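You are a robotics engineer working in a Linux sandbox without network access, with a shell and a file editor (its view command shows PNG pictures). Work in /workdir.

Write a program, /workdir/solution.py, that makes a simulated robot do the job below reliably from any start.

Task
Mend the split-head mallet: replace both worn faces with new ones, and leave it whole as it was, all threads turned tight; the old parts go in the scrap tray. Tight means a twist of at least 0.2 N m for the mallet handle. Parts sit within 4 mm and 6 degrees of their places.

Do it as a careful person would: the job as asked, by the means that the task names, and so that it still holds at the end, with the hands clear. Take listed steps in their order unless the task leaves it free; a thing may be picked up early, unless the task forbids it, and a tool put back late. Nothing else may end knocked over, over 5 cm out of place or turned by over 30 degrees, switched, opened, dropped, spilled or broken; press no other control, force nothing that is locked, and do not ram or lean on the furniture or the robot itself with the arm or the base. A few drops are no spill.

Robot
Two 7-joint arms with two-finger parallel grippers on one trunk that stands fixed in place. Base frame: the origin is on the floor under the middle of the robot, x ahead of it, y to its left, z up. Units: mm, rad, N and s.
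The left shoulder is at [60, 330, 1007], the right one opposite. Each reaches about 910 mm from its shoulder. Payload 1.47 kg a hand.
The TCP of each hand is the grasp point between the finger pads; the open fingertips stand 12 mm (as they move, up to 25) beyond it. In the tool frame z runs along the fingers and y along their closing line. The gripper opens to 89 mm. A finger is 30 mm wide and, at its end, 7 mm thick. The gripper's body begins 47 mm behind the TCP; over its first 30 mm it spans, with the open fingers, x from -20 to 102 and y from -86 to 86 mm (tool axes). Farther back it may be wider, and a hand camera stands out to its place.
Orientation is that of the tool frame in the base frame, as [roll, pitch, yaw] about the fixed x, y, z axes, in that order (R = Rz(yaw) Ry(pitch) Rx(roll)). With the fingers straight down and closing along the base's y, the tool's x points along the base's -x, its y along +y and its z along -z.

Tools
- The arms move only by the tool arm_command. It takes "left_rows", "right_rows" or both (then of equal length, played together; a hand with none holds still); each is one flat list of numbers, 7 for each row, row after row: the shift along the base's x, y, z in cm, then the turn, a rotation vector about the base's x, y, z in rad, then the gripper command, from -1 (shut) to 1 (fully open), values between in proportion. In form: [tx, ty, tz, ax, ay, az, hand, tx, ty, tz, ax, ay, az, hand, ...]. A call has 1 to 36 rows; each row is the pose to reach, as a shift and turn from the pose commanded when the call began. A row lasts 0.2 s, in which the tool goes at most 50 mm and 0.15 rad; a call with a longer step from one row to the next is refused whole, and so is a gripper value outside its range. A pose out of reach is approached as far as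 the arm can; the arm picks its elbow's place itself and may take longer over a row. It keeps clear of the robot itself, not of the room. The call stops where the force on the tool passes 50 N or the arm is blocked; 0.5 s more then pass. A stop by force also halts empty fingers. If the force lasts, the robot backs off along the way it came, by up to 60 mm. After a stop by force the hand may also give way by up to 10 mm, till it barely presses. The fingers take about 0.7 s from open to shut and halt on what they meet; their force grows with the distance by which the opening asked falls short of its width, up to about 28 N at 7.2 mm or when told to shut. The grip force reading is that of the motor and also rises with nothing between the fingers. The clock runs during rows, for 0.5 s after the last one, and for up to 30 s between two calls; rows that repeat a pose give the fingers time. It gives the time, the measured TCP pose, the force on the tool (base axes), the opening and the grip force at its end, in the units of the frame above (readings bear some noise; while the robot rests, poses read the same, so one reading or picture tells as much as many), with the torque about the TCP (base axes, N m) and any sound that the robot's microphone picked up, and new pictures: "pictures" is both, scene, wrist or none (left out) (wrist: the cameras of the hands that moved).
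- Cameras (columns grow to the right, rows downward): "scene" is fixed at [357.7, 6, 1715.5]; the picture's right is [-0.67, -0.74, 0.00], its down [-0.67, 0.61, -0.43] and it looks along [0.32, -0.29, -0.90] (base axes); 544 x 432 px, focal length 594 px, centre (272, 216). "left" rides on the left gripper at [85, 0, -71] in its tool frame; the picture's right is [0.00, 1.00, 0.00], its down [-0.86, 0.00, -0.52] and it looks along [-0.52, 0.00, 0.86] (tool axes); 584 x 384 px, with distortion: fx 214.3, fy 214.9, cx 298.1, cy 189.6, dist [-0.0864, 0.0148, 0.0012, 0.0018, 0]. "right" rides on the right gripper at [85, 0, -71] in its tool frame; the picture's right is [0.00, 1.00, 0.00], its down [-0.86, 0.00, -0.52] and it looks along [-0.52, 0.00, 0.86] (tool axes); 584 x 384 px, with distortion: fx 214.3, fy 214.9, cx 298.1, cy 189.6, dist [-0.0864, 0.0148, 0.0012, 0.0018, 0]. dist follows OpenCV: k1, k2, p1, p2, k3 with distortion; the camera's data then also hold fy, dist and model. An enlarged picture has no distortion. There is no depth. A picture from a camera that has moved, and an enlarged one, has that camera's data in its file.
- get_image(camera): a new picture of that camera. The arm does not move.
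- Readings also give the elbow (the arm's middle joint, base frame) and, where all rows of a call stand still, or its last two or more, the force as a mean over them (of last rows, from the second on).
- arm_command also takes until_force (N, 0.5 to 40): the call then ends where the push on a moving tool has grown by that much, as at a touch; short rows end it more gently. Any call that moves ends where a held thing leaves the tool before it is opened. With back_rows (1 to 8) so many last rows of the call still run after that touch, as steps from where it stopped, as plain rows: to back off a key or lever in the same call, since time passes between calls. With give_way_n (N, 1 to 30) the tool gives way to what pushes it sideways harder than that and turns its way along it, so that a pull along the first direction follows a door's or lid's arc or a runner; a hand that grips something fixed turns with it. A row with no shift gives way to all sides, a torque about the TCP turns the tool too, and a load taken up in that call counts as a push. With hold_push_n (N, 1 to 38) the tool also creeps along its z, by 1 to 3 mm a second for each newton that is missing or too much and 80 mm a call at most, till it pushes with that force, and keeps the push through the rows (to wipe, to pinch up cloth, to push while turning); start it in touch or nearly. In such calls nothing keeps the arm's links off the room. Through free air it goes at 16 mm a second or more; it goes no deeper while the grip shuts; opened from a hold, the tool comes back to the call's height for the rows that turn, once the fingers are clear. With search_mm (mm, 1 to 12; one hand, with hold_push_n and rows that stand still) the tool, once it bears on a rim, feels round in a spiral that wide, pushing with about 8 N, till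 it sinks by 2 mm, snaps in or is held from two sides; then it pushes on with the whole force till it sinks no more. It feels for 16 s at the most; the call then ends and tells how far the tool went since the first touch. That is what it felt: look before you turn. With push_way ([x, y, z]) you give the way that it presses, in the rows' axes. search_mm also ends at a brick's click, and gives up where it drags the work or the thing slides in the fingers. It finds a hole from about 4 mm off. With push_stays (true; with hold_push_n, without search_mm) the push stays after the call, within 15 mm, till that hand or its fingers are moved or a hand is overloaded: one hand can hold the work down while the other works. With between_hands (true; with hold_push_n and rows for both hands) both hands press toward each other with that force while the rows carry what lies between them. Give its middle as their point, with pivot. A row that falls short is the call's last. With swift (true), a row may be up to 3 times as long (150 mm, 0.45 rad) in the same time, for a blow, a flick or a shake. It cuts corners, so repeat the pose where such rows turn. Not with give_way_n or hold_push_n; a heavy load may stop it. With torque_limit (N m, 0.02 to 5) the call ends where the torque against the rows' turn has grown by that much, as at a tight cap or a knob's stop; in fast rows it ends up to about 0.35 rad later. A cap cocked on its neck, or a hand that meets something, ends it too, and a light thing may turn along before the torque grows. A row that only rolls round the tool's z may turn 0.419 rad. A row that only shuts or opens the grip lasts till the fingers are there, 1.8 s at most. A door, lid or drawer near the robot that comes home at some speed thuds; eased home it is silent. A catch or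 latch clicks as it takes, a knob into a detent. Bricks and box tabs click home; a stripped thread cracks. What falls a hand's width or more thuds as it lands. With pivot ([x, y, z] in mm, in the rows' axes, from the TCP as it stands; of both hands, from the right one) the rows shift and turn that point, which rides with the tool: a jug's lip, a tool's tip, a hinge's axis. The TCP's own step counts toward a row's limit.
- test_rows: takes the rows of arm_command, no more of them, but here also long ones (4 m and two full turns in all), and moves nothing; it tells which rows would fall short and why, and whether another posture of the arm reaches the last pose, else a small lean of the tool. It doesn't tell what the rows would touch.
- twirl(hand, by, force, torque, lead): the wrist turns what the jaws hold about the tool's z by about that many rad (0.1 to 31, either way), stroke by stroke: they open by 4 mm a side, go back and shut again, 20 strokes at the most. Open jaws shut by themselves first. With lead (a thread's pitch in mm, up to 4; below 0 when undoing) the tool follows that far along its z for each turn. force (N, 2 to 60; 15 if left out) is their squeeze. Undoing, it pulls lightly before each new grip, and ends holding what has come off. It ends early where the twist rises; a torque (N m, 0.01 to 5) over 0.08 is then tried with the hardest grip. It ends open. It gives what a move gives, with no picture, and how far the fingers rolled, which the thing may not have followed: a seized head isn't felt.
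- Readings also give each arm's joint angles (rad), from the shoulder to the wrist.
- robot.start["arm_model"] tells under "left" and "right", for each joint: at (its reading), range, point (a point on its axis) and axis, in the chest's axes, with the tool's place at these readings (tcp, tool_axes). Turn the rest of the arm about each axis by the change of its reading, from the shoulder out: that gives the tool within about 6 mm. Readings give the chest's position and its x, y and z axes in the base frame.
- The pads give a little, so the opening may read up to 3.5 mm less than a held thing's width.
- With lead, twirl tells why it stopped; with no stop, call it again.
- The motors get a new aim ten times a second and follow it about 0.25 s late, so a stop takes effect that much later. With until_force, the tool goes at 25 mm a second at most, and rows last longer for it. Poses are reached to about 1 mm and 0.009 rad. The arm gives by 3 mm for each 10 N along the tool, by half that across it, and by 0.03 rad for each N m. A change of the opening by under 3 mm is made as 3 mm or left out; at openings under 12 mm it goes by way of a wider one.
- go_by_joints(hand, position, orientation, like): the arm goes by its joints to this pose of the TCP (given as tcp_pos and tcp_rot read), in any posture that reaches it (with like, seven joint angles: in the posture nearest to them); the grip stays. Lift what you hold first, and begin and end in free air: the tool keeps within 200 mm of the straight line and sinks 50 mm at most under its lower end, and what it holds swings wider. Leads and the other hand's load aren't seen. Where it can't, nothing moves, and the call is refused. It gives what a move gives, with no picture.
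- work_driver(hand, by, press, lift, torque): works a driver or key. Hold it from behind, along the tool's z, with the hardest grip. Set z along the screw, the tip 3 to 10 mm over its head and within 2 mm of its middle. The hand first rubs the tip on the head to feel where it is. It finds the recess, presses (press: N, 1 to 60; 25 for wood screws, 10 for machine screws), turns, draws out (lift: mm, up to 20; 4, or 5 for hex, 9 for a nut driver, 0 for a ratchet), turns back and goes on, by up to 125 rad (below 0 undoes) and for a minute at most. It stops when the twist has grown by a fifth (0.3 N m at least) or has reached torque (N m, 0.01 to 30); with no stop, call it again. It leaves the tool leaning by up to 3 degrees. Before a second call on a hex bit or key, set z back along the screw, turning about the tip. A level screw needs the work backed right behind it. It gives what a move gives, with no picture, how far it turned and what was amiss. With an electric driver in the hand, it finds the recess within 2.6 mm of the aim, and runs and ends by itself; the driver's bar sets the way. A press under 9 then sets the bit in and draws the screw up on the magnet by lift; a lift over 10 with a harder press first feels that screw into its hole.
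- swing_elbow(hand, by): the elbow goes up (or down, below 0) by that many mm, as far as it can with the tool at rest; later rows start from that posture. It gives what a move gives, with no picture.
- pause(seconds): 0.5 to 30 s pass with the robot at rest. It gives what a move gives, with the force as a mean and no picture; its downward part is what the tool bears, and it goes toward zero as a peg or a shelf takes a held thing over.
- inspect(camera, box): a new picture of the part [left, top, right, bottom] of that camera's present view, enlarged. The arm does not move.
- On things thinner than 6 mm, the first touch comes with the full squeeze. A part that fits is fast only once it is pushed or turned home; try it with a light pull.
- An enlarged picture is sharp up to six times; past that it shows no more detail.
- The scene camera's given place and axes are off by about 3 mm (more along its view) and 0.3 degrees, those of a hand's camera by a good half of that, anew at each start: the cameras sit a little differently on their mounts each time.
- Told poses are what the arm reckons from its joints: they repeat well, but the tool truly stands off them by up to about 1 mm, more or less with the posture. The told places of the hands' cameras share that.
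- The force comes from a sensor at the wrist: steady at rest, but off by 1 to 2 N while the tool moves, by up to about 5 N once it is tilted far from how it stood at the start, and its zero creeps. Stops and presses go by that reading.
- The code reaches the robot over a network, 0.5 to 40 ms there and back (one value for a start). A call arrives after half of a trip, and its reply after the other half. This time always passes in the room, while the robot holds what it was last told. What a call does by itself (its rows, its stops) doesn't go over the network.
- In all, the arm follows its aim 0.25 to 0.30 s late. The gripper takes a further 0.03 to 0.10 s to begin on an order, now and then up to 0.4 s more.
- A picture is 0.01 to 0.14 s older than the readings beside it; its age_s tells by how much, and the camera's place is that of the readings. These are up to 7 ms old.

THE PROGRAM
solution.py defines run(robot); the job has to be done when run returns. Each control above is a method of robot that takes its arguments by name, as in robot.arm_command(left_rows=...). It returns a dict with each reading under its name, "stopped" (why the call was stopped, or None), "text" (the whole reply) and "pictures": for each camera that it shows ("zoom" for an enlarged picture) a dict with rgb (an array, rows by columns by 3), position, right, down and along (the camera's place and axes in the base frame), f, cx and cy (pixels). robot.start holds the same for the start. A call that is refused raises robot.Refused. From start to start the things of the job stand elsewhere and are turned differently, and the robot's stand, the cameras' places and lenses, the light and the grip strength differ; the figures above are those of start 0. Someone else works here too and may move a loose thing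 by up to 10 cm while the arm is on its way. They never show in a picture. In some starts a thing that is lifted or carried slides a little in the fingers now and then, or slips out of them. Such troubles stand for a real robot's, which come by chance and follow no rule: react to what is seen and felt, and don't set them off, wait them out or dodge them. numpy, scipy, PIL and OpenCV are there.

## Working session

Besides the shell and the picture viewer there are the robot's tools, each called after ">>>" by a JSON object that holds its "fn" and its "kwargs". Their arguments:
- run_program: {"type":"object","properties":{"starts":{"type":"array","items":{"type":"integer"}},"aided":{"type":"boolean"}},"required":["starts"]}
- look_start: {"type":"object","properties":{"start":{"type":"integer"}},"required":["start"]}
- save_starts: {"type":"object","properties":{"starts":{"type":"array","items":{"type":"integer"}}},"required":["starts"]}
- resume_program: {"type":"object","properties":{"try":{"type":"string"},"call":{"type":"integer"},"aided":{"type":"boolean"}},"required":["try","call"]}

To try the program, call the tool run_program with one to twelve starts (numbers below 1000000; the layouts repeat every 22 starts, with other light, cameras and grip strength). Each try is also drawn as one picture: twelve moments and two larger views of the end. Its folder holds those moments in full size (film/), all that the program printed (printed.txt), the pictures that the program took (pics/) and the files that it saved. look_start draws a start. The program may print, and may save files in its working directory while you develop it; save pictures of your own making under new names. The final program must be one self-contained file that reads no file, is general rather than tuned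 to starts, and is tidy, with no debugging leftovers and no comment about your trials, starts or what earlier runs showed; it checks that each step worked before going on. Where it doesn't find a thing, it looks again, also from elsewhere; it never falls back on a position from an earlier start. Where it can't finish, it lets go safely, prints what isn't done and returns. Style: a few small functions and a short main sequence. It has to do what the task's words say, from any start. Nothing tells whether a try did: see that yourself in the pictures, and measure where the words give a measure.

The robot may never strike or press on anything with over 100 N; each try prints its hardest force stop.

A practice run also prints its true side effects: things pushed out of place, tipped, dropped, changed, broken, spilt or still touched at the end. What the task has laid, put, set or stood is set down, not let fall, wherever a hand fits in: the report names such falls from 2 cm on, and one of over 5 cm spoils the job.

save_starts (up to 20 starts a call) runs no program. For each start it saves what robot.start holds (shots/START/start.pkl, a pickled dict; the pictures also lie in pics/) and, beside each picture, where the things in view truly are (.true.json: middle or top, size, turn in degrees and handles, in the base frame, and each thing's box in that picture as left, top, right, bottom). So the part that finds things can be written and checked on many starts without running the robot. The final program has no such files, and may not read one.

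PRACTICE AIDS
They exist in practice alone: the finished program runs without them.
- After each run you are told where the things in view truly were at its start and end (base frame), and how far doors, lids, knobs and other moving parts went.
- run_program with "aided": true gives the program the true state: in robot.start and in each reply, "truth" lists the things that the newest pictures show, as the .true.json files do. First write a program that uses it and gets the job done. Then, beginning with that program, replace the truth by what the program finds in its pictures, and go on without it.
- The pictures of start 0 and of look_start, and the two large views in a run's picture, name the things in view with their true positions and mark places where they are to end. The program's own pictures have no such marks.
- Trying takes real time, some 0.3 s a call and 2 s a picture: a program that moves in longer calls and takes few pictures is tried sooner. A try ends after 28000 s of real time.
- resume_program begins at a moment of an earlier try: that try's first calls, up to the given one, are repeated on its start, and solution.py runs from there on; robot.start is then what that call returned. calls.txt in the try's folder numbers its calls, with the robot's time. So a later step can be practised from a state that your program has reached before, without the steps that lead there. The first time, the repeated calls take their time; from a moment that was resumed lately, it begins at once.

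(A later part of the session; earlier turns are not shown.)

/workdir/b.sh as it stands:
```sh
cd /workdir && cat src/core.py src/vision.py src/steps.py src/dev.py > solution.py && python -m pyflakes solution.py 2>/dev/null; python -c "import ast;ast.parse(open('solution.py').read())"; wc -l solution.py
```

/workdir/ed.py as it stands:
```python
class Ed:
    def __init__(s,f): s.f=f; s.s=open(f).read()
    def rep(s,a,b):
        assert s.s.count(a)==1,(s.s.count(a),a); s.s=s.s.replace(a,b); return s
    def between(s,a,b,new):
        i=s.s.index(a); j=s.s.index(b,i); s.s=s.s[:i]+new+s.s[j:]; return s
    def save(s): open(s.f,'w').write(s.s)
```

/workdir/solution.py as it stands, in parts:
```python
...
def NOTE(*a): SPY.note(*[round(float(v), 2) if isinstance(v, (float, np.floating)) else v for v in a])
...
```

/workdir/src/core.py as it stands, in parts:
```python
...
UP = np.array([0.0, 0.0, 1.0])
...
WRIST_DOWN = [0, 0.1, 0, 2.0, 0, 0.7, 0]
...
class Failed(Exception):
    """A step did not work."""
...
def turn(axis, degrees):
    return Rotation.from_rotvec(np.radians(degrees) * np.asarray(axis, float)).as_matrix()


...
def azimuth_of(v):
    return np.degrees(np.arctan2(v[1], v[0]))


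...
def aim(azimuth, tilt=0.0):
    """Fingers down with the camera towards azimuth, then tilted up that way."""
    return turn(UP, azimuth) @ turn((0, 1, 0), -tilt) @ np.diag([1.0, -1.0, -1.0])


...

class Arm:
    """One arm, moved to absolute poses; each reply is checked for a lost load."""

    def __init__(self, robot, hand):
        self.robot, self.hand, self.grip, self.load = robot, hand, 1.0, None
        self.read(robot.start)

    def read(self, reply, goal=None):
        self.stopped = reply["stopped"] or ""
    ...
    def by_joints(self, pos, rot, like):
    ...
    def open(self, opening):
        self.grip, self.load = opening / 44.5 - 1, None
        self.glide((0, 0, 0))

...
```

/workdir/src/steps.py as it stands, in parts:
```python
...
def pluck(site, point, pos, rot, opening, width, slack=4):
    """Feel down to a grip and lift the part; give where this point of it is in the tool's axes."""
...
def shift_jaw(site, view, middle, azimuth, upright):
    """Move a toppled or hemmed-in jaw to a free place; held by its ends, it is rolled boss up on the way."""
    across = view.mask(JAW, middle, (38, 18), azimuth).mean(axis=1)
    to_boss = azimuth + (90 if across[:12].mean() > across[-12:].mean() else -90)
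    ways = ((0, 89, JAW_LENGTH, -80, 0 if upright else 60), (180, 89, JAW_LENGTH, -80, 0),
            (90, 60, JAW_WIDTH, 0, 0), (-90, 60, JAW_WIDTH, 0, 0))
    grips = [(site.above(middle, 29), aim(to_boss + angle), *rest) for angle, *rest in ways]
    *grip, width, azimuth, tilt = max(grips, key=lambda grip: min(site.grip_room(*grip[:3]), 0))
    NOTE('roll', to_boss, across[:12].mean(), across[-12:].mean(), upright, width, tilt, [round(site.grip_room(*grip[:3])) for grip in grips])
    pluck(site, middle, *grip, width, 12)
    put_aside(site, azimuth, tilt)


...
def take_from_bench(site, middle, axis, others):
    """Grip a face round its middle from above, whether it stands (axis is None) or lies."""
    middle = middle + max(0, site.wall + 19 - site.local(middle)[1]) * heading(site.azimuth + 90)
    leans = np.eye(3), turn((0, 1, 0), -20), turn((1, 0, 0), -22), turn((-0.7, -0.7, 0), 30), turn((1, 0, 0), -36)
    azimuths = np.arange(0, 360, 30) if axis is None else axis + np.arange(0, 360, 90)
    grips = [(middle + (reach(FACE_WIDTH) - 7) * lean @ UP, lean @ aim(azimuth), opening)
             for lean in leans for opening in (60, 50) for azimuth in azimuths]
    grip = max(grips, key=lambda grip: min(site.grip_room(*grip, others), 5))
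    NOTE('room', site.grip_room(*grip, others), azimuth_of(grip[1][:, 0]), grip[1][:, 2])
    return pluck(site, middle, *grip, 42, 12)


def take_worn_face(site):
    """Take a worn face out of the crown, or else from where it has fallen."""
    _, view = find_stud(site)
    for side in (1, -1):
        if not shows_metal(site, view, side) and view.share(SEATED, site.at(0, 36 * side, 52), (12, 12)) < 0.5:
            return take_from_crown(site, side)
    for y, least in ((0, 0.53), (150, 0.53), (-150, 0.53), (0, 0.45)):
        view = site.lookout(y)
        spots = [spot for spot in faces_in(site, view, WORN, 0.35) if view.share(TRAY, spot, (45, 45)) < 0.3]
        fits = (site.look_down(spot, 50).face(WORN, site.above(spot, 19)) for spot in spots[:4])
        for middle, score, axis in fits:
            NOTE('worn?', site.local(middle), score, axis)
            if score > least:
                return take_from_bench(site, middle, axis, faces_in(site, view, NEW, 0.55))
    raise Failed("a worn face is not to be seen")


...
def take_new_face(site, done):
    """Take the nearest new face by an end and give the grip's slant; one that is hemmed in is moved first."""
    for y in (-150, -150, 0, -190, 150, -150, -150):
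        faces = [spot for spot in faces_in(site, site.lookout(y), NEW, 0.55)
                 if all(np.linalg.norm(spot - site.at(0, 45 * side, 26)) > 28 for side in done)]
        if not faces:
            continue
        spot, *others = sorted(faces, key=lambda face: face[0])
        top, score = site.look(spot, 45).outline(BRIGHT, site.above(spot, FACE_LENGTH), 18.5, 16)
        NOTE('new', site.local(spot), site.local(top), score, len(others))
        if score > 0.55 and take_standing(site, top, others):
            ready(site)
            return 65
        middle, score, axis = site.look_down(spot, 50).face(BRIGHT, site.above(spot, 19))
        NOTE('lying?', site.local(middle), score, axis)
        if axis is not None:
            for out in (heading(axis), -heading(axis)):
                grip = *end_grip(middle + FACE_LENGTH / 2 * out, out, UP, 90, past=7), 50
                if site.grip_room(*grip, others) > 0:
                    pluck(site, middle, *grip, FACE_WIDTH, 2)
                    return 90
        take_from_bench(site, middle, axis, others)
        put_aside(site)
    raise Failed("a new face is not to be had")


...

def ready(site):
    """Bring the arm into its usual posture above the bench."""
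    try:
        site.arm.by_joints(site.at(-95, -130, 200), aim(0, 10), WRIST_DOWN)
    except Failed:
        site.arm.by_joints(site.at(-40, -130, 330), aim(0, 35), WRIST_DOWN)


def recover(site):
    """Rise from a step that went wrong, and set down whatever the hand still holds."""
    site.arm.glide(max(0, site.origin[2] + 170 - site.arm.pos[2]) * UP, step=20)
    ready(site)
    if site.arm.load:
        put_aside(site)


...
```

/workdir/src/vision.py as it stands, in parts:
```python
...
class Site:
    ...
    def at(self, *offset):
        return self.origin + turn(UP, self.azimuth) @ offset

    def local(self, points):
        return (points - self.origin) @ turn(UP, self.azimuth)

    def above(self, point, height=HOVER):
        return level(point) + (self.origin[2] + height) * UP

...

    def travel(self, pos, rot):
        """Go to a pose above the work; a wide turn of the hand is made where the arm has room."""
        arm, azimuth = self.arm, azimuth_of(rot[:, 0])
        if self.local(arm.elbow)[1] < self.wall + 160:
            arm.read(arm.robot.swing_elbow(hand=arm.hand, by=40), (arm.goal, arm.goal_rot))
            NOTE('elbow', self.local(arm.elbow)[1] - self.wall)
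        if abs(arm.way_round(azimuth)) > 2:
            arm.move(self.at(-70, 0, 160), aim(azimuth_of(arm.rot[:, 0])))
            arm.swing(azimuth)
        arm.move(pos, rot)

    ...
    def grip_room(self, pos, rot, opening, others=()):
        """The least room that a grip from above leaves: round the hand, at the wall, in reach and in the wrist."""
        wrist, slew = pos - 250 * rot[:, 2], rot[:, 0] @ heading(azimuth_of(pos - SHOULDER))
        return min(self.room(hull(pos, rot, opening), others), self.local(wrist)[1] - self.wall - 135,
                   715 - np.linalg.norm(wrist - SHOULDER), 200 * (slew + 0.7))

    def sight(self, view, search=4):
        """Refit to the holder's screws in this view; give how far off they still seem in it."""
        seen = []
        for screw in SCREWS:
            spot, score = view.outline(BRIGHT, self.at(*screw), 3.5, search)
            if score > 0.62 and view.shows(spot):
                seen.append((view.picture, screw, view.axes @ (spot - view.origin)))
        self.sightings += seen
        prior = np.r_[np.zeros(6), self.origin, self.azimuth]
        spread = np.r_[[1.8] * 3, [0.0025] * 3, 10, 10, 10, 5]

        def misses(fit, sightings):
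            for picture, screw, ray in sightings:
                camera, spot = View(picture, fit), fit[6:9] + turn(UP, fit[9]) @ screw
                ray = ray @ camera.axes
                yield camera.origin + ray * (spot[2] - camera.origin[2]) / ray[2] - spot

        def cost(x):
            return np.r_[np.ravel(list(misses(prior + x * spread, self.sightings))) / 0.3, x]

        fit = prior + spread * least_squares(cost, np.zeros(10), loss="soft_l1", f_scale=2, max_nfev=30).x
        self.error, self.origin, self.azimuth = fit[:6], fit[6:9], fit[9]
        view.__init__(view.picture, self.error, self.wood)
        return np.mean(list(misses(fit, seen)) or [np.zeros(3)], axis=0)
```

```bash
cd /workdir && python - <<'E'
from ed import Ed
v=Ed('src/vision.py')
v.between("        if self.local(arm.elbow)[1] < self.wall + 160:","        if abs(arm.way_round",'''        if self.local(arm.elbow)[1] < self.wall + 140:
            NOTE('elbow', self.local(arm.elbow)[1] - self.wall)
            self.ready()
''')
v.rep('''    def travel(self''','''    def ready(self):
        """Bring the arm into its usual posture above the bench."""
        try:
            self.arm.by_joints(self.at(-95, -130, 200), aim(0, 10), WRIST_DOWN)
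        except Failed:
            self.arm.by_joints(self.at(-40, -130, 330), aim(0, 35), WRIST_DOWN)

    def travel(self''')
v.rep('''    def sight(self''','''    def roomiest(self, grips, others=()):
        """The first of these grips (pos, rot, opening, ...) with room enough, or else the one with most."""
        grip = max(grips, key=lambda grip: min(self.grip_room(*grip[:3], others), 4))
        NOTE('room', self.grip_room(*grip[:3], others), azimuth_of(grip[1][:, 0]), grip[1][:, 2], *grip[2:])
        if self.grip_room(*grip[:3], others) < -10:
            raise Failed("there is no room for the hand")
        return grip

    def sight(self''')
v.save()
c=Ed('src/core.py')
c.rep('''class Arm:''','''def leans():
    """Ways to lean a grip from above: not at all, back from the leaflet, away from the wall."""
    return np.eye(3), turn((0, 1, 0), -20), turn((1, 0, 0), -22), turn((-0.7, -0.7, 0), 30), turn((1, 0, 0), -36)


class Arm:''').save()
s=Ed('src/steps.py')
s.between("def ready(site)","def recover","")
s.s=s.s.replace("ready(site)","site.ready()")
s.between("    grips = [(site.above(middle, 29)","    pluck(site, middle, *grip, width, 12)",'''    *grip, width, azimuth, tilt = site.roomiest([(site.above(middle, 12) + 17 * lean @ UP, lean @ aim(to_boss + angle), *rest)
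                                                 for lean in leans() for angle, *rest in ways])
    NOTE('roll', to_boss, across[:12].mean(), across[-12:].mean(), upright, width, tilt)
''')
s.between("    leans = np.eye(3)","    azimuths = ","")
s.between("             for lean in leans for","def take_worn_face",'''             for lean in leans() for opening in (60, 50) for azimuth in azimuths]
    return pluck(site, middle, *site.roomiest(grips, others), 42, 12)


''')
s.save()
E
cat > fin.sh <<'E'
# the final program: no notes, no spy
cd /workdir && cat src/core.py src/vision.py src/steps.py | grep -v "^ *NOTE(" > solution.py && python -c "import ast;ast.parse(open('solution.py').read())" && wc -l solution.py
E
grep -n "NOTE" src/*.py | grep -v "^src/\(x\|dev\|drop\|data\|exp\|core_old\)" | grep -v ": *NOTE(" ; sh b.sh; sed -n '/^def shift_jaw/,/^def boss_grip/p;/^def take_from_bench/,/^def take_worn/p' src/steps.py
```

```text
1007 solution.py
def shift_jaw(site, view, middle, azimuth, upright):
    """Move a toppled or hemmed-in jaw to a free place; held by its ends, it is rolled boss up on the way."""
    across = view.mask(JAW, middle, (38, 18), azimuth).mean(axis=1)
    to_boss = azimuth + (90 if across[:12].mean() > across[-12:].mean() else -90)
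    ways = ((0, 89, JAW_LENGTH, -80, 0 if upright else 60), (180, 89, JAW_LENGTH, -80, 0),
            (90, 60, JAW_WIDTH, 0, 0), (-90, 60, JAW_WIDTH, 0, 0))
    *grip, width, azimuth, tilt = site.roomiest([(site.above(middle, 12) + 17 * lean @ UP, lean @ aim(to_boss + angle), *rest)
                                                 for lean in leans() for angle, *rest in ways])
    NOTE('roll', to_boss, across[:12].mean(), across[-12:].mean(), upright, width, tilt)
    pluck(site, middle, *grip, width, 12)
    put_aside(site, azimuth, tilt)


def boss_grip(boss, azimuth):
def take_from_bench(site, middle, axis, others):
    """Grip a face round its middle from above, whether it stands (axis is None) or lies."""
    middle = middle + max(0, site.wall + 19 - site.local(middle)[1]) * heading(site.azimuth + 90)
    azimuths = np.arange(0, 360, 30) if axis is None else axis + np.arange(0, 360, 90)
    grips = [(middle + (reach(FACE_WIDTH) - 7) * lean @ UP, lean @ aim(azimuth), opening)
             for lean in leans() for opening in (60, 50) for azimuth in azimuths]
    return pluck(site, middle, *site.roomiest(grips, others), 42, 12)


def take_worn_face(site):
```

>>> {"fn": "run_program", "kwargs": {"starts": [140,141,142,143,144,145,146,147,148,149,150,151], "aided": false}}

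```text
start 140: the program ran to its end; ended at 678 s after 301 calls; force stops 0; side effects: none; picture: runs/031_start140/film.png
truly, at the start (base frame, mm): new face middle [819.0, -444.0, 757.0], turned 74.0 degrees; new face middle [635.0, -255.0, 757.0], turned 111.0 degrees; mallet jaw middle [705.0, -130.0, 793.0], turned -90.0 degrees; mallet handle middle [705.0, -130.0, 917.0], turned -90.0 degrees; worn face middle [705.0, -95.0, 776.0], turned -177.0 degrees; worn face middle [705.0, -165.0, 776.0], turned -165.0 degrees; scrap top [635.0, 68.0, 744.0], turned -110.0 degrees
truly, at the end (base frame, mm): new face middle [704.0, -165.0, 776.0], turned -1.0 degrees; new face middle [706.0, -95.0, 775.0], turned 179.0 degrees; mallet jaw middle [705.0, -130.0, 793.0], turned -91.0 degrees; mallet handle middle [705.0, -130.0, 917.0], turned 12.0 degrees; worn face middle [625.0, 40.0, 763.0], turned -19.0 degrees; worn face middle [640.0, 85.0, 763.0], turned -19.0 degrees; scrap top [635.0, 68.0, 744.0], turned -110.0 degrees; mallet crown middle [705.0, -130.0, 787.0], turned -91.0 degrees; nail set middle [684.0, 216.0, 756.0], turned -90.0 degrees; mallet leaflet middle [845.0, -160.0, 890.0], turned -90.0 degrees; scrap tray middle [635.0, 68.0, 753.0], turned -110.0 degrees; green curved claw hammer middle [690.0, 314.0, 751.0], turned -90.0 degrees; yellow tack hammer middle [678.0, 448.0, 748.0], turned -90.0 degrees; hammer peg middle [622.0, 561.0, 782.0], turned -90.0 degrees; hammer peg middle [664.0, 561.0, 782.0], turned -90.0 degrees; hammer peg middle [706.0, 561.0, 782.0], turned -90.0 degrees
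Mishap: the right hand has lost its part.
Mishap: the right hand has lost its part.
Mishap: the right hand has lost its part.

start 141: the program ran to its end; ended at 583 s after 231 calls; force stops 0; side effects: none; picture: runs/031_start141/film.png
truly, at the start (base frame, mm): new face middle [725.0, -551.0, 757.0], turned -36.0 degrees; new face middle [675.0, -412.0, 757.0], turned -24.0 degrees; mallet jaw middle [705.0, -230.0, 793.0], turned -90.0 degrees; mallet handle middle [705.0, -230.0, 917.0], turned -90.0 degrees; worn face middle [705.0, -195.0, 776.0], turned -177.0 degrees; worn face middle [705.0, -265.0, 776.0], turned -165.0 degrees; scrap top [628.0, -18.0, 744.0], turned -116.0 degrees; scrap tray middle [628.0, -18.0, 753.0], turned -116.0 degrees
truly, at the end (base frame, mm): new face middle [704.0, -266.0, 776.0], turned -2.0 degrees; new face middle [706.0, -195.0, 775.0], turned -2.0 degrees; mallet jaw middle [705.0, -230.0, 793.0], turned -92.0 degrees; mallet handle middle [705.0, -230.0, 917.0], turned -14.0 degrees; worn face middle [614.0, -46.0, 763.0], turned -25.0 degrees; worn face middle [636.0, -1.0, 763.0], turned -26.0 degrees; scrap top [628.0, -18.0, 744.0], turned -116.0 degrees; mallet crown middle [705.0, -230.0, 787.0], turned -91.0 degrees; mallet leaflet middle [846.0, -230.0, 890.0], turned -90.0 degrees; hammer peg middle [622.0, 461.0, 782.0], turned -90.0 degrees; nail set middle [684.0, 116.0, 756.0], turned -90.0 degrees; hammer peg middle [664.0, 461.0, 782.0], turned -90.0 degrees; green curved claw hammer middle [690.0, 214.0, 751.0], turned -90.0 degrees; yellow tack hammer middle [678.0, 348.0, 748.0], turned -90.0 degrees; scrap tray middle [628.0, -18.0, 753.0], turned -116.0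 degrees; hammer peg middle [622.0, 509.0, 782.0], turned -90.0 degrees

start 142: the program ran to its end; ended at 605 s after 232 calls; force stops 0; side effects: none; picture: runs/031_start142/film.png
truly, at the start (base frame, mm): new face middle [714.0, -282.0, 757.0], turned 149.0 degrees; new face middle [831.0, -386.0, 757.0], turned -103.0 degrees; mallet jaw middle [705.0, -130.0, 793.0], turned -90.0 degrees; mallet handle middle [705.0, -130.0, 917.0], turned -90.0 degrees; worn face middle [705.0, -95.0, 776.0], turned -177.0 degrees; worn face middle [705.0, -165.0, 776.0], turned -165.0 degrees; scrap top [670.0, 94.0, 744.0], turned -92.0 degrees
truly, at the end (base frame, mm): new face middle [706.0, -94.0, 775.0], turned 180.0 degrees; new face middle [706.0, -165.0, 775.0], turned 180.0 degrees; mallet jaw middle [706.0, -129.0, 792.0], turned -90.0 degrees; mallet handle middle [705.0, -130.0, 916.0], turned -58.0 degrees; worn face middle [670.0, 62.0, 763.0], turned 0.0 degrees; worn face middle [671.0, 110.0, 763.0], turned -1.0 degrees; scrap top [670.0, 94.0, 744.0], turned -92.0 degrees; mallet crown middle [706.0, -130.0, 787.0], turned -90.0 degrees; mallet leaflet middle [840.0, -120.0, 890.0], turned -88.0 degrees; nail set middle [684.0, 216.0, 756.0], turned -90.0 degrees; scrap tray middle [670.0, 94.0, 753.0], turned -92.0 degrees; green curved claw hammer middle [690.0, 314.0, 751.0], turned -90.0 degrees; yellow tack hammer middle [678.0, 448.0, 748.0], turned -90.0 degrees; hammer peg middle [622.0, 561.0, 782.0], turned -90.0 degrees; hammer peg middle [664.0, 561.0, 782.0], turned -90.0 degrees; hammer peg middle [706.0, 561.0, 782.0], turned -90.0 degrees

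start 143: the program ran to its end; ended at 672 s after 278 calls; force stops 0; side effects: none; picture: runs/031_start143/film.png
truly, at the start (base frame, mm): new face middle [622.0, -314.0, 757.0], turned -37.0 degrees; new face middle [705.0, -342.0, 757.0], turned 0.0 degrees; mallet jaw middle [705.0, -180.0, 793.0], turned -90.0 degrees; mallet handle middle [705.0, -180.0, 917.0], turned -90.0 degrees; worn face middle [705.0, -145.0, 776.0], turned -177.0 degrees; worn face middle [705.0, -215.0, 776.0], turned -165.0 degrees; scrap top [697.0, -6.0, 744.0], turned -109.0 degrees; scrap tray middle [697.0, -6.0, 753.0], turned -109.0 degrees; nail set middle [684.0, 166.0, 756.0], turned -90.0 degrees
truly, at the end (base frame, mm): new face middle [704.0, -144.0, 776.0], turned 1.0 degrees; new face middle [705.0, -215.0, 775.0], turned 2.0 degrees; mallet jaw middle [705.0, -180.0, 793.0], turned -89.0 degrees; mallet handle middle [705.0, -180.0, 917.0], turned 9.0 degrees; worn face middle [687.0, -37.0, 763.0], turned -17.0 degrees; worn face middle [702.0, 10.0, 763.0], turned 71.0 degrees; scrap top [697.0, -6.0, 744.0], turned -109.0 degrees; mallet crown middle [705.0, -180.0, 787.0], turned -89.0 degrees; mallet leaflet middle [833.0, -186.0, 890.0], turned -90.0 degrees; nail set middle [684.0, 166.0, 756.0], turned -90.0 degrees; scrap tray middle [697.0, -6.0, 753.0], turned -109.0 degrees; green curved claw hammer middle [690.0, 264.0, 751.0], turned -90.0 degrees; hammer peg middle [622.0, 511.0, 782.0], turned -90.0 degrees; yellow tack hammer middle [678.0, 398.0, 748.0], turned -90.0 degrees; hammer peg middle [664.0, 511.0, 782.0], turned -90.0 degrees; hammer peg middle [706.0, 511.0, 782.0], turned -90.0 degrees
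Mishap: the right hand has lost its part.
Mishap: the right hand has lost its part.

start 144: the program ran to its end; ended at 585 s after 235 calls; force stops 0; side effects: none; picture: runs/031_start144/film.png
truly, at the start (base frame, mm): new face middle [646.0, -293.0, 757.0], turned -85.0 degrees; new face middle [588.0, -392.0, 757.0], turned -125.0 degrees; mallet jaw middle [705.0, -130.0, 793.0], turned -90.0 degrees; mallet handle middle [705.0, -130.0, 917.0], turned -90.0 degrees; worn face middle [705.0, -95.0, 776.0], turned -177.0 degrees; worn face middle [705.0, -165.0, 776.0], turned -165.0 degrees; scrap top [696.0, 58.0, 744.0], turned -125.0 degrees
truly, at the end (base frame, mm): new face middle [705.0, -165.0, 775.0], turned 180.0 degrees; new face middle [706.0, -94.0, 775.0], turned 0.0 degrees; mallet jaw middle [706.0, -130.0, 792.0], turned -90.0 degrees; mallet handle middle [706.0, -130.0, 916.0], turned -56.0 degrees; worn face middle [676.0, 34.0, 763.0], turned -34.0 degrees; worn face middle [704.0, 75.0, 763.0], turned -34.0 degrees; scrap top [696.0, 58.0, 744.0], turned -125.0 degrees; mallet crown middle [706.0, -130.0, 787.0], turned -90.0 degrees; mallet leaflet middle [837.0, -173.0, 890.0], turned -90.0 degrees; nail set middle [684.0, 216.0, 756.0], turned -90.0 degrees; green curved claw hammer middle [690.0, 314.0, 751.0], turned -90.0 degrees; scrap tray middle [696.0, 58.0, 753.0], turned -125.0 degrees; yellow tack hammer middle [678.0, 448.0, 748.0], turned -90.0 degrees; hammer peg middle [622.0, 561.0, 782.0], turned -90.0 degrees; hammer peg middle [664.0, 561.0, 782.0], turned -90.0 degrees; hammer peg middle [706.0, 561.0, 782.0], turned -90.0 degrees

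start 145: the program ran to its end; ended at 11 s after 5 calls; force stops 0; side effects: none; picture: runs/031_start145/film.png
truly, at the start (base frame, mm): new face middle [623.0, -238.0, 757.0], turned 17.0 degrees; new face middle [671.0, -319.0, 757.0], turned 19.0 degrees; mallet jaw middle [705.0, -130.0, 793.0], turned -90.0 degrees; mallet handle middle [705.0, -130.0, 917.0], turned -90.0 degrees; worn face middle [705.0, -95.0, 776.0], turned -177.0 degrees; worn face middle [705.0, -165.0, 776.0], turned -165.0 degrees; scrap top [665.0, 19.0, 744.0], turned -75.0 degrees; scrap tray middle [665.0, 19.0, 753.0], turned -75.0 degrees
truly, at the end (base frame, mm): new face middle [623.0, -238.0, 757.0], turned 17.0 degrees; new face middle [671.0, -319.0, 757.0], turned 19.0 degrees; mallet jaw middle [705.0, -130.0, 793.0], turned -90.0 degrees; mallet handle middle [705.0, -130.0, 917.0], turned -90.0 degrees; worn face middle [705.0, -95.0, 776.0], turned -177.0 degrees; worn face middle [705.0, -165.0, 776.0], turned -165.0 degrees; scrap top [665.0, 19.0, 744.0], turned -75.0 degrees; mallet crown middle [705.0, -130.0, 787.0], turned -90.0 degrees; mallet leaflet middle [844.0, -91.0, 890.0], turned -90.0 degrees; scrap tray middle [665.0, 19.0, 753.0], turned -75.0 degrees
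Stopped, as the left arm cannot get to [ 520.  250. 1000.]: it found no way there; nothing moved. Not done: taking the handle off; renewing the faces and closing the head; screwing the handle on tight.

start 146: the program ran to its end; ended at 603 s after 233 calls; force stops 0; side effects: none; picture: runs/031_start146/film.png
truly, at the start (base frame, mm): new face middle [723.0, -236.0, 757.0], turned 57.0 degrees; new face middle [735.0, -407.0, 757.0], turned 164.0 degrees; mallet jaw middle [705.0, -130.0, 793.0], turned -90.0 degrees; mallet handle middle [705.0, -130.0, 917.0], turned -90.0 degrees; worn face middle [705.0, -95.0, 776.0], turned -177.0 degrees; worn face middle [705.0, -165.0, 776.0], turned -165.0 degrees; scrap top [626.0, 18.0, 744.0], turned -97.0 degrees
truly, at the end (base frame, mm): new face middle [705.0, -95.0, 775.0], turned -180.0 degrees; new face middle [705.0, -166.0, 775.0], turned 0.0 degrees; mallet jaw middle [705.0, -131.0, 792.0], turned -90.0 degrees; mallet handle middle [705.0, -130.0, 916.0], turned -60.0 degrees; worn face middle [624.0, -14.0, 763.0], turned -5.0 degrees; worn face middle [627.0, 34.0, 763.0], turned -6.0 degrees; scrap top [626.0, 18.0, 744.0], turned -97.0 degrees; mallet crown middle [705.0, -130.0, 787.0], turned -90.0 degrees; nail set middle [684.0, 216.0, 756.0], turned -90.0 degrees; mallet leaflet middle [847.0, -131.0, 890.0], turned -90.0 degrees; scrap tray middle [626.0, 18.0, 753.0], turned -97.0 degrees; green curved claw hammer middle [690.0, 314.0, 751.0], turned -90.0 degrees; yellow tack hammer middle [678.0, 448.0, 748.0], turned -90.0 degrees; hammer peg middle [622.0, 561.0, 782.0], turned -90.0 degrees; hammer peg middle [664.0, 561.0, 782.0], turned -90.0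 degrees; hammer peg middle [706.0, 561.0, 782.0], turned -90.0 degrees

start 147: the program ran to its end; ended at 704 s after 303 calls; force stops 0; side effects: none; picture: runs/031_start147/film.png
truly, at the start (base frame, mm): new face middle [803.0, -429.0, 757.0], turned 45.0 degrees; new face middle [663.0, -405.0, 757.0], turned -19.0 degrees; mallet jaw middle [705.0, -130.0, 793.0], turned -90.0 degrees; mallet handle middle [705.0, -130.0, 917.0], turned -90.0 degrees; worn face middle [705.0, -95.0, 776.0], turned -177.0 degrees; worn face middle [705.0, -165.0, 776.0], turned -165.0 degrees; scrap top [608.0, 60.0, 744.0], turned -90.0 degrees; scrap tray middle [608.0, 60.0, 753.0], turned -90.0 degrees
truly, at the end (base frame, mm): new face middle [705.0, -165.0, 775.0], turned -1.0 degrees; new face middle [705.0, -95.0, 775.0], turned -1.0 degrees; mallet jaw middle [705.0, -130.0, 792.0], turned 89.0 degrees; mallet handle middle [705.0, -130.0, 916.0], turned -55.0 degrees; worn face middle [602.0, 27.0, 763.0], turned 1.0 degrees; worn face middle [611.0, 73.0, 763.0], turned 2.0 degrees; scrap top [608.0, 60.0, 744.0], turned -90.0 degrees; mallet crown middle [705.0, -130.0, 787.0], turned -90.0 degrees; nail set middle [684.0, 216.0, 756.0], turned -90.0 degrees; mallet leaflet middle [843.0, -173.0, 890.0], turned -90.0 degrees; scrap tray middle [608.0, 60.0, 753.0], turned -90.0 degrees; green curved claw hammer middle [690.0, 314.0, 751.0], turned -90.0 degrees; yellow tack hammer middle [678.0, 448.0, 748.0], turned -90.0 degrees; hammer peg middle [622.0, 561.0, 782.0], turned -90.0 degrees; hammer peg middle [664.0, 561.0, 782.0], turned -90.0 degrees; hammer peg middle [706.0, 561.0, 782.0], turned -90.0 degrees
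Mishap: the right hand has lost its part.

start 148: the program ran to its end; ended at 605 s after 332 calls; force stops 0; side effects: none; picture: runs/031_start148/film.png
truly, at the start (base frame, mm): new face middle [835.0, -383.0, 757.0], turned 126.0 degrees; new face middle [759.0, -368.0, 757.0], turned -4.0 degrees; mallet jaw middle [705.0, -130.0, 793.0], turned -90.0 degrees; mallet handle middle [705.0, -130.0, 917.0], turned -90.0 degrees; worn face middle [705.0, -95.0, 776.0], turned -177.0 degrees; worn face middle [705.0, -165.0, 776.0], turned -165.0 degrees; scrap top [660.0, 47.0, 744.0], turned -11.0 degrees
truly, at the end (base frame, mm): new face middle [706.0, -95.0, 776.0], turned -2.0 degrees; mallet jaw middle [629.0, -130.0, 757.0], turned -89.0 degrees; mallet handle middle [705.0, -130.0, 923.0], turned 143.0 degrees; worn face middle [628.0, 53.0, 763.0], turned 79.0 degrees; worn face middle [676.0, 42.0, 763.0], turned 77.0 degrees; scrap top [660.0, 47.0, 744.0], turned -11.0 degrees; mallet crown middle [705.0, -130.0, 787.0], turned -92.0 degrees; nail set middle [684.0, 216.0, 756.0], turned -90.0 degrees; mallet leaflet middle [848.0, -122.0, 890.0], turned -90.0 degrees; scrap tray middle [660.0, 47.0, 753.0], turned -11.0 degrees; green curved claw hammer middle [690.0, 314.0, 751.0], turned -90.0 degrees; yellow tack hammer middle [678.0, 448.0, 748.0], turned -90.0 degrees; hammer peg middle [622.0, 561.0, 782.0], turned -90.0 degrees; hammer peg middle [664.0, 561.0, 782.0], turned -90.0 degrees; hammer peg middle [706.0, 561.0, 782.0], turned -90.0 degrees; hammer peg middle [622.0, 609.0, 782.0], turned -90.0 degrees
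Mishap: the right arm did not get to [ 610. -372.  955.] stopped in row 1 (right hand): the arm was blocked; the commanded pose is now the measured one.
Mishap: the right arm did not get to [ 610. -372.  955.] stopped in row 1 (right hand): the arm was blocked; the commanded pose is now the measured one.
Mishap: the right arm did not get to [ 610. -372.  955.] stopped in row 1 (right hand): the arm was blocked (hand on something outside); the commanded pose is now the measured one.
Mishap: the right arm did not get to [ 610. -372.  955.] stopped in row 1 (right hand): the arm was blocked (hand on something outside); the commanded pose is now the measured one.
Mishap: the right arm did not get to [ 610. -372.  955.] stopped in row 1 (right hand): the arm was blocked (hand on something outside); the commanded pose is now the measured one.
Mishap: the right arm did not get to [ 610. -372.  955.] stopped in row 1 (right hand): the arm was blocked; the commanded pose is now the measured one.
Mishap: the right arm did not get to [ 610. -372.  955.] stopped in row 1 (right hand): the arm was blocked; the commanded pose is now the measured one.
Mishap: the right arm did not get to [ 610. -372.  955.] stopped in row 1 (right hand): the arm was blocked; the commanded pose is now the measured one.
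Mishap: the right arm did not get to [ 610. -372.  955.] .
Mishap: the right arm did not get to [ 610. -372.  955.] .
Stopped, as the head could not be put together. Not done: renewing the faces and closing the head; screwing the handle on tight.

start 149: the program ran to its end; ended at 601 s after 229 calls; force stops 0; side effects: none; picture: runs/031_start149/film.png
truly, at the start (base frame, mm): new face middle [614.0, -359.0, 757.0], turned -70.0 degrees; new face middle [740.0, -408.0, 757.0], turned -11.0 degrees; mallet jaw middle [705.0, -130.0, 793.0], turned -90.0 degrees; mallet handle middle [705.0, -130.0, 917.0], turned -90.0 degrees; worn face middle [705.0, -95.0, 776.0], turned -177.0 degrees; worn face middle [705.0, -165.0, 776.0], turned -165.0 degrees; scrap top [679.0, 42.0, 744.0], turned -66.0 degrees
truly, at the end (base frame, mm): new face middle [706.0, -94.0, 776.0], turned 0.0 degrees; new face middle [705.0, -166.0, 776.0], turned 0.0 degrees; mallet jaw middle [705.0, -130.0, 793.0], turned -90.0 degrees; mallet handle middle [705.0, -130.0, 917.0], turned 3.0 degrees; worn face middle [692.0, 11.0, 763.0], turned 25.0 degrees; worn face middle [671.0, 54.0, 763.0], turned 24.0 degrees; scrap top [679.0, 42.0, 744.0], turned -66.0 degrees; mallet crown middle [705.0, -130.0, 787.0], turned -91.0 degrees; mallet leaflet middle [836.0, -154.0, 890.0], turned -90.0 degrees; nail set middle [684.0, 216.0, 756.0], turned -90.0 degrees; scrap tray middle [679.0, 42.0, 753.0], turned -66.0 degrees; green curved claw hammer middle [690.0, 314.0, 751.0], turned -90.0 degrees; yellow tack hammer middle [678.0, 448.0, 748.0], turned -90.0 degrees; hammer peg middle [622.0, 561.0, 782.0], turned -90.0 degrees; hammer peg middle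 [664.0, 561.0, 782.0], turned -90.0 degrees; hammer peg middle [706.0, 561.0, 782.0], turned -90.0 degrees

start 150: the program ran to its end; ended at 674 s after 262 calls; force stops 0; side effects: none; picture: runs/031_start150/film.png
truly, at the start (base frame, mm): new face middle [601.0, -361.0, 757.0], turned -149.0 degrees; new face middle [657.0, -227.0, 757.0], turned 148.0 degrees; mallet jaw middle [705.0, -130.0, 793.0], turned -90.0 degrees; mallet handle middle [705.0, -130.0, 917.0], turned -90.0 degrees; worn face middle [705.0, -95.0, 776.0], turned -177.0 degrees; worn face middle [705.0, -165.0, 776.0], turned -165.0 degrees; scrap top [632.0, 62.0, 744.0], turned -106.0 degrees; scrap tray middle [632.0, 62.0, 753.0], turned -106.0 degrees
truly, at the end (base frame, mm): new face middle [705.0, -95.0, 775.0], turned -1.0 degrees; new face middle [704.0, -166.0, 775.0], turned -1.0 degrees; mallet jaw middle [704.0, -131.0, 792.0], turned -91.0 degrees; mallet handle middle [705.0, -130.0, 916.0], turned -42.0 degrees; worn face middle [625.0, 34.0, 763.0], turned -15.0 degrees; worn face middle [639.0, 76.0, 763.0], turned -16.0 degrees; scrap top [632.0, 62.0, 744.0], turned -106.0 degrees; mallet crown middle [705.0, -130.0, 787.0], turned -91.0 degrees; mallet leaflet middle [822.0, -100.0, 890.0], turned -90.0 degrees; nail set middle [684.0, 216.0, 756.0], turned -90.0 degrees; scrap tray middle [632.0, 62.0, 753.0], turned -106.0 degrees; green curved claw hammer middle [690.0, 314.0, 751.0], turned -90.0 degrees; yellow tack hammer middle [678.0, 448.0, 748.0], turned -90.0 degrees; hammer peg middle [622.0, 561.0, 782.0], turned -90.0 degrees; hammer peg middle [664.0, 561.0, 782.0], turned -90.0 degrees; hammer peg middle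 [706.0, 561.0, 782.0], turned -90.0 degrees

start 151: the program ran to its end; ended at 607 s after 231 calls; force stops 0; side effects: none; picture: runs/031_start151/film.png
truly, at the start (base frame, mm): new face middle [717.0, -343.0, 757.0], turned -141.0 degrees; new face middle [622.0, -268.0, 757.0], turned 177.0 degrees; mallet jaw middle [705.0, -180.0, 793.0], turned -90.0 degrees; mallet handle middle [705.0, -180.0, 917.0], turned -90.0 degrees; worn face middle [705.0, -145.0, 776.0], turned -177.0 degrees; worn face middle [705.0, -215.0, 776.0], turned -165.0 degrees; scrap top [648.0, -8.0, 744.0], turned -125.0 degrees; scrap tray middle [648.0, -8.0, 753.0], turned -125.0 degrees
truly, at the end (base frame, mm): new face middle [706.0, -215.0, 775.0], turned -178.0 degrees; new face middle [704.0, -144.0, 775.0], turned -178.0 degrees; mallet jaw middle [705.0, -180.0, 792.0], turned -88.0 degrees; mallet handle middle [704.0, -180.0, 916.0], turned -72.0 degrees; worn face middle [630.0, -33.0, 763.0], turned -32.0 degrees; worn face middle [663.0, 5.0, 763.0], turned 147.0 degrees; scrap top [648.0, -8.0, 744.0], turned -125.0 degrees; mallet crown middle [705.0, -180.0, 787.0], turned -88.0 degrees; mallet leaflet middle [825.0, -140.0, 890.0], turned -91.0 degrees; nail set middle [684.0, 166.0, 756.0], turned -90.0 degrees; scrap tray middle [648.0, -8.0, 753.0], turned -125.0 degrees; green curved claw hammer middle [690.0, 264.0, 751.0], turned -90.0 degrees; hammer peg middle [622.0, 511.0, 782.0], turned -90.0 degrees; yellow tack hammer middle [678.0, 398.0, 748.0], turned -90.0 degrees; hammer peg middle [664.0, 511.0, 782.0], turned -90.0 degrees; hammer peg middle [706.0, 511.0, 782.0], turned -90.0 degrees
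```

```bash
cd /workdir && for s in 140 141 143 149 142 144 146 150 151; do echo -n "$s "; grep -h "# tight\|# sunk" runs/031_start$s/log.txt | cut -c3-30 | tr '\n' ';'; python - <<E
import json
R=[json.loads(l) for l in open('runs/031_start$s/calls.jsonl')]
r=[r for r in R if r['call']=='twirl'][-1]
print({k:v for k,v in r.items() if k in('right_moment','right_wrist_force','fingers rolled','time_s','right_opening')}, [k for k in r if not k.startswith(('right','left','chest')) and k not in('n','call','by','hand','time_s','stopped','fingers rolled')])
E
done; python - <<'E'
import json
R=[json.loads(l) for l in open('runs/024_start89/calls.jsonl')]
print([t for t in R[-1]['truth'] if 'handle' in t['name']])
E
echo; grep -n -B12 -m1 "RETRY" runs/031_start148/log.txt | grep -v "rest " | sed 's/renew_head>//;s/run>//' | cut -c1-210; head -3 runs/031_start145/log.txt | cut -c1-200; head -c 900 runs/031_start145/calls.jsonl
```

```text
140 sunk 0.8;tight 16.23 ;tight 21.73 the twist at the;{'time_s': 670.9, 'right_wrist_force': [0.1, 0.6, 0.2], 'right_moment': [-0.1, 0.01, -0.02], 'right_opening': 40.0, 'fingers rolled': 5.498} ['strokes']
141 sunk 1.4;tight 16.23 ;tight 21.92 the twist at the;{'time_s': 575.7, 'right_wrist_force': [-0.2, 0.1, 0.0], 'right_moment': [-0.01, -0.02, -0.01], 'right_opening': 39.7, 'fingers rolled': 5.69} ['strokes']
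143 sunk 1.2;tight 16.23 ;tight 21.73 the twist at the;{'time_s': 665.1, 'right_wrist_force': [0.1, 0.3, 0.4], 'right_moment': [0.0, 0.03, -0.03], 'right_opening': 39.3, 'fingers rolled': 5.498} ['strokes']
149 sunk 1.3;tight 16.23 ;tight 21.61 the twist at the;{'time_s': 594.2, 'right_wrist_force': [-0.4, 0.5, 0.2], 'right_moment': [-0.06, -0.05, 0.0], 'right_opening': 40.0, 'fingers rolled': 5.376} ['strokes']
142 sunk 1.2;tight 16.23 ;tight 22.57 the twist at the;{'time_s': 599.5, 'right_wrist_force': [0.2, 0.1, 0.1], 'right_moment': [-0.01, 0.05, 0.0], 'right_opening': 38.9, 'fingers rolled': 6.336} ['strokes']
144 sunk 1.1;tight 16.23 ;tight 22.57 the twist at the;{'time_s': 579.6, 'right_wrist_force': [-0.1, 0.6, -0.2], 'right_moment': [-0.1, -0.03, 0.0], 'right_opening': 40.0, 'fingers rolled': 6.336} ['strokes']
146 sunk 1.6;tight 16.23 ;tight 24.87 the twist at the;{'time_s': 596.0, 'right_wrist_force': [0.0, -0.1, 0.1], 'right_moment': [-0.02, -0.02, 0.02], 'right_opening': 38.7, 'fingers rolled': 8.639} ['strokes']
150 sunk 1.5;tight 16.23 ;tight 21.62 the twist at the;{'time_s': 664.5, 'right_wrist_force': [1.0, -0.1, -1.1], 'right_moment': [0.01, 0.14, -0.01], 'right_opening': 38.7, 'fingers rolled': 5.393} ['strokes']
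151 sunk 1.3;tight 16.23 ;tight 21.8 it turns too hard;tight 22.08 the twist at the;{'time_s': 599.8, 'right_wrist_force': [-0.3, -0.4, -0.2], 'right_moment': [0.06, -0.06, 0.01], 'right_opening': 39.2, 'fingers rolled': 0.279} ['strokes']
[{'name': 'mallet handle', 'centre': [705.0, -180.0, 916.0], 'size': [28.0, 30.0, 215.0], 'yaw': -57.0, 'tilt': 0, 'foot_top_z': [809.0, 1024.0]}]

156-# seated? 1 -0.52 37.41 0.74 90
157-# seated? -1 4.71 -34.71 0.23 0
158-135 347s r renew_faces>take_new_face>lookout>travel>move [589.6, -280.2, 1007.5] az0 F [0.3, 0.2, -0.4] o 48.2 q [0.1, -0.1, -0.0, 2.2, -0.1, 0.6, 0.2] 
160-137 get_image r take_new_face>lookout>look
162-139 inspect r renew_faces>take_new_face>look
163-# new [ 133.11 -253.94   26.  ] [ 130.09 -252.67   34.  ] 0.8 0
164-# approach -364 -204 99 24 13.84
165-140 349s r renew_faces>take_new_face>take_standing>open [590.0, -279.6, 1009.0] az0 F [0.6, 0.3, 0.0] o 48.2 q [0.1, -0.1, -0.0, 2.2, -0.1, 0.6, 0.2] 
166-141 353s r renew_faces>take_new_face>take_standing>by_joints [609.6, -350.4, 958.2] az15 F [1.2, 0.4, 0.1] o 48.2 q [0.1, 0.0, -0.3, 2.3, 1.9, 0.6, -2.2]  arm was blocked; the commanded pose is now the meas
167-142 354s r renew_faces>take_new_face>take_standing>by_joints>move [610.1, -351.0, 960.5] az16 F [1.6, 0.5, -0.1] o 48.2 q [0.1, -0.0, -0.3, 2.3, 1.9, 0.6, -2.2]  arm was blocked; the commanded pose is now t
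168:# RETRY the right arm did not get to [ 610. -372.  955.] stopped in row 1 (right hand): the arm was blocked; the commanded pose is now the measured one
# FAILED the left arm cannot get to [ 520.  250. 1000.]: it found no way there; nothing moved
1 1s r run>let_go>withdraw>open [314.2, -233.4, 1146.5] az180 F [0.0, 0.0, 0.1] o 88.8 q [0.3, -0.6, 0.0, 2.1, 0.0, 1.7, -2.8] 
2 2s r run>let_go>withdraw>move [313.8, -233.8, 987.7] az180 F [-0.2, -0.1, 0.2] o 88.8 q [0.3, -0.7, 0.1, 2.6, 0.0, 1.3, -2.8] 
{"stopped": null, "time_s": 0.8, "left_tcp_pos": [390.1, 34.6, 1086.6], "left_tcp_rot": [-3.141, 0.0, 3.142], "left_wrist_force": [-0.1, 0.0, 0.1], "left_mean force": [0.01, 0.0, 0.01], "left_moment": [0.0, -0.01, 0.0], "left_opening": 88.8, "left_grasp_force": 0.0, "left_joint angles": [0.648, -0.12, 0.077, 1.831, 0.009, 1.431, -2.419], "left_elbow": [71.1, 317.1, 1304.1], "right_tcp_pos": [314.2, -233.4, 1146.5], "right_tcp_rot": [3.14, 0.0, 3.141], "right_wrist_force": [0.0, 0.0, 0.1], "right_mean force": [-0.04, -0.01, -0.01], "right_moment": [0.0, 0.0, -0.01], "right_opening": 88.8, "right_grasp_force": 0.0, "right_joint angles": [0.281, -0.646, 0.047, 2.087, 0.03, 1.7, -2.819], "right_elbow": [-70.0, -365.0, 1273.0], "right joints allow a turn about the tool's z of": [6.283, -1.92], "chest position": [0.1, -0.1, 1006.9], "chest axes": [[1.0, 0.0, 0.0], [0.0, 1.0, 0.0], [0.0, 0.0, 1
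```

```bash
cd /workdir && grep -h "by_joints" runs/031_start148/log.txt | sed 's/renew_head>//;s/run>//' | cut -c1-200 | sed -n '3,12p'; grep "# approach" runs/031_start148/log.txt | head -3; ls runs/031_start148/film | head -20; python - <<'E'
import cv2,glob
fs=sorted(glob.glob('/workdir/runs/031_start148/film/*'))
im=[cv2.imread(f) for f in fs[7:9]]
print([i.shape for i in im])
import numpy as np
cv2.imwrite('/workdir/pics/t1.png',np.hstack(im)[:, :])
E
```

```text
110 305s r renew_faces>take_new_face>take_standing>by_joints [609.3, -361.5, 954.7] az9 F [1.5, 0.5, 0.5] o 48.2 q [0.5, -0.0, -0.6, 2.3, 2.5, 0.4, -2.7] 
111 306s r renew_faces>take_new_face>take_standing>by_joints [737.9, -370.4, 914.8] az9 F [1.2, 0.3, 0.0] o 48.2 q [0.7, 0.6, -0.8, 1.9, 2.4, 0.6, -2.2] 
121 320s r renew_faces>take_new_face>ready>by_joints [610.0, -259.7, 938.8] az-0 F [0.2, 0.7, -0.3] o 37.1 q [0.2, 0.2, -0.0, 1.9, -0.0, 0.8, 0.2] 
141 353s r renew_faces>take_new_face>take_standing>by_joints [609.6, -350.4, 958.2] az15 F [1.2, 0.4, 0.1] o 48.2 q [0.1, 0.0, -0.3, 2.3, 1.9, 0.6, -2.2]  arm was blocked; the commanded pose is now th
142 354s r renew_faces>take_new_face>take_standing>by_joints>move [610.1, -351.0, 960.5] az16 F [1.6, 0.5, -0.1] o 48.2 q [0.1, -0.0, -0.3, 2.3, 1.9, 0.6, -2.2]  arm was blocked; the commanded pose is
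144 358s r recover>ready>by_joints [610.4, -259.2, 939.2] az0 F [0.1, -0.1, -0.2] o 48.2 q [0.2, 0.2, -0.0, 1.9, -0.0, 0.8, 0.1] 
157 373s r renew_faces>take_new_face>take_standing>by_joints [611.6, -351.8, 959.9] az18 F [1.1, 0.2, -0.2] o 48.2 q [0.1, 0.0, -0.3, 2.3, 2.0, 0.6, -2.3] mething outside); the commanded pose is now t
158 374s r renew_faces>take_new_face>take_standing>by_joints>move [612.4, -355.6, 961.2] az19 F [1.5, 1.0, 0.1] o 48.2 q [0.1, 0.0, -0.3, 2.3, 2.0, 0.6, -2.3]  arm was blocked; the commanded pose is n
160 378s r recover>ready>by_joints [610.6, -259.5, 938.8] az0 F [0.1, 0.7, -0.1] o 48.2 q [0.1, 0.2, -0.0, 1.9, -0.0, 0.8, 0.2] 
173 394s r renew_faces>take_new_face>take_standing>by_joints [610.9, -353.5, 958.9] az17 F [1.1, 0.6, 0.1] o 48.2 q [0.1, 0.0, -0.3, 2.3, 2.0, 0.6, -2.3] mething outside); the commanded pose is now th
# approach -364 -204 99 12 40.94
# approach -364 -204 99 24 13.84
# approach -364 -204 99 24 13.69
00_0s.png
01_19s.png
02_109s.png
03_181s.png
04_216s.png
05_253s.png
06_300s.png
07_353s.png
08_416s.png
09_465s.png
10_544s.png
11_605s.png
[(400, 640, 3), (400, 640, 3)]
```

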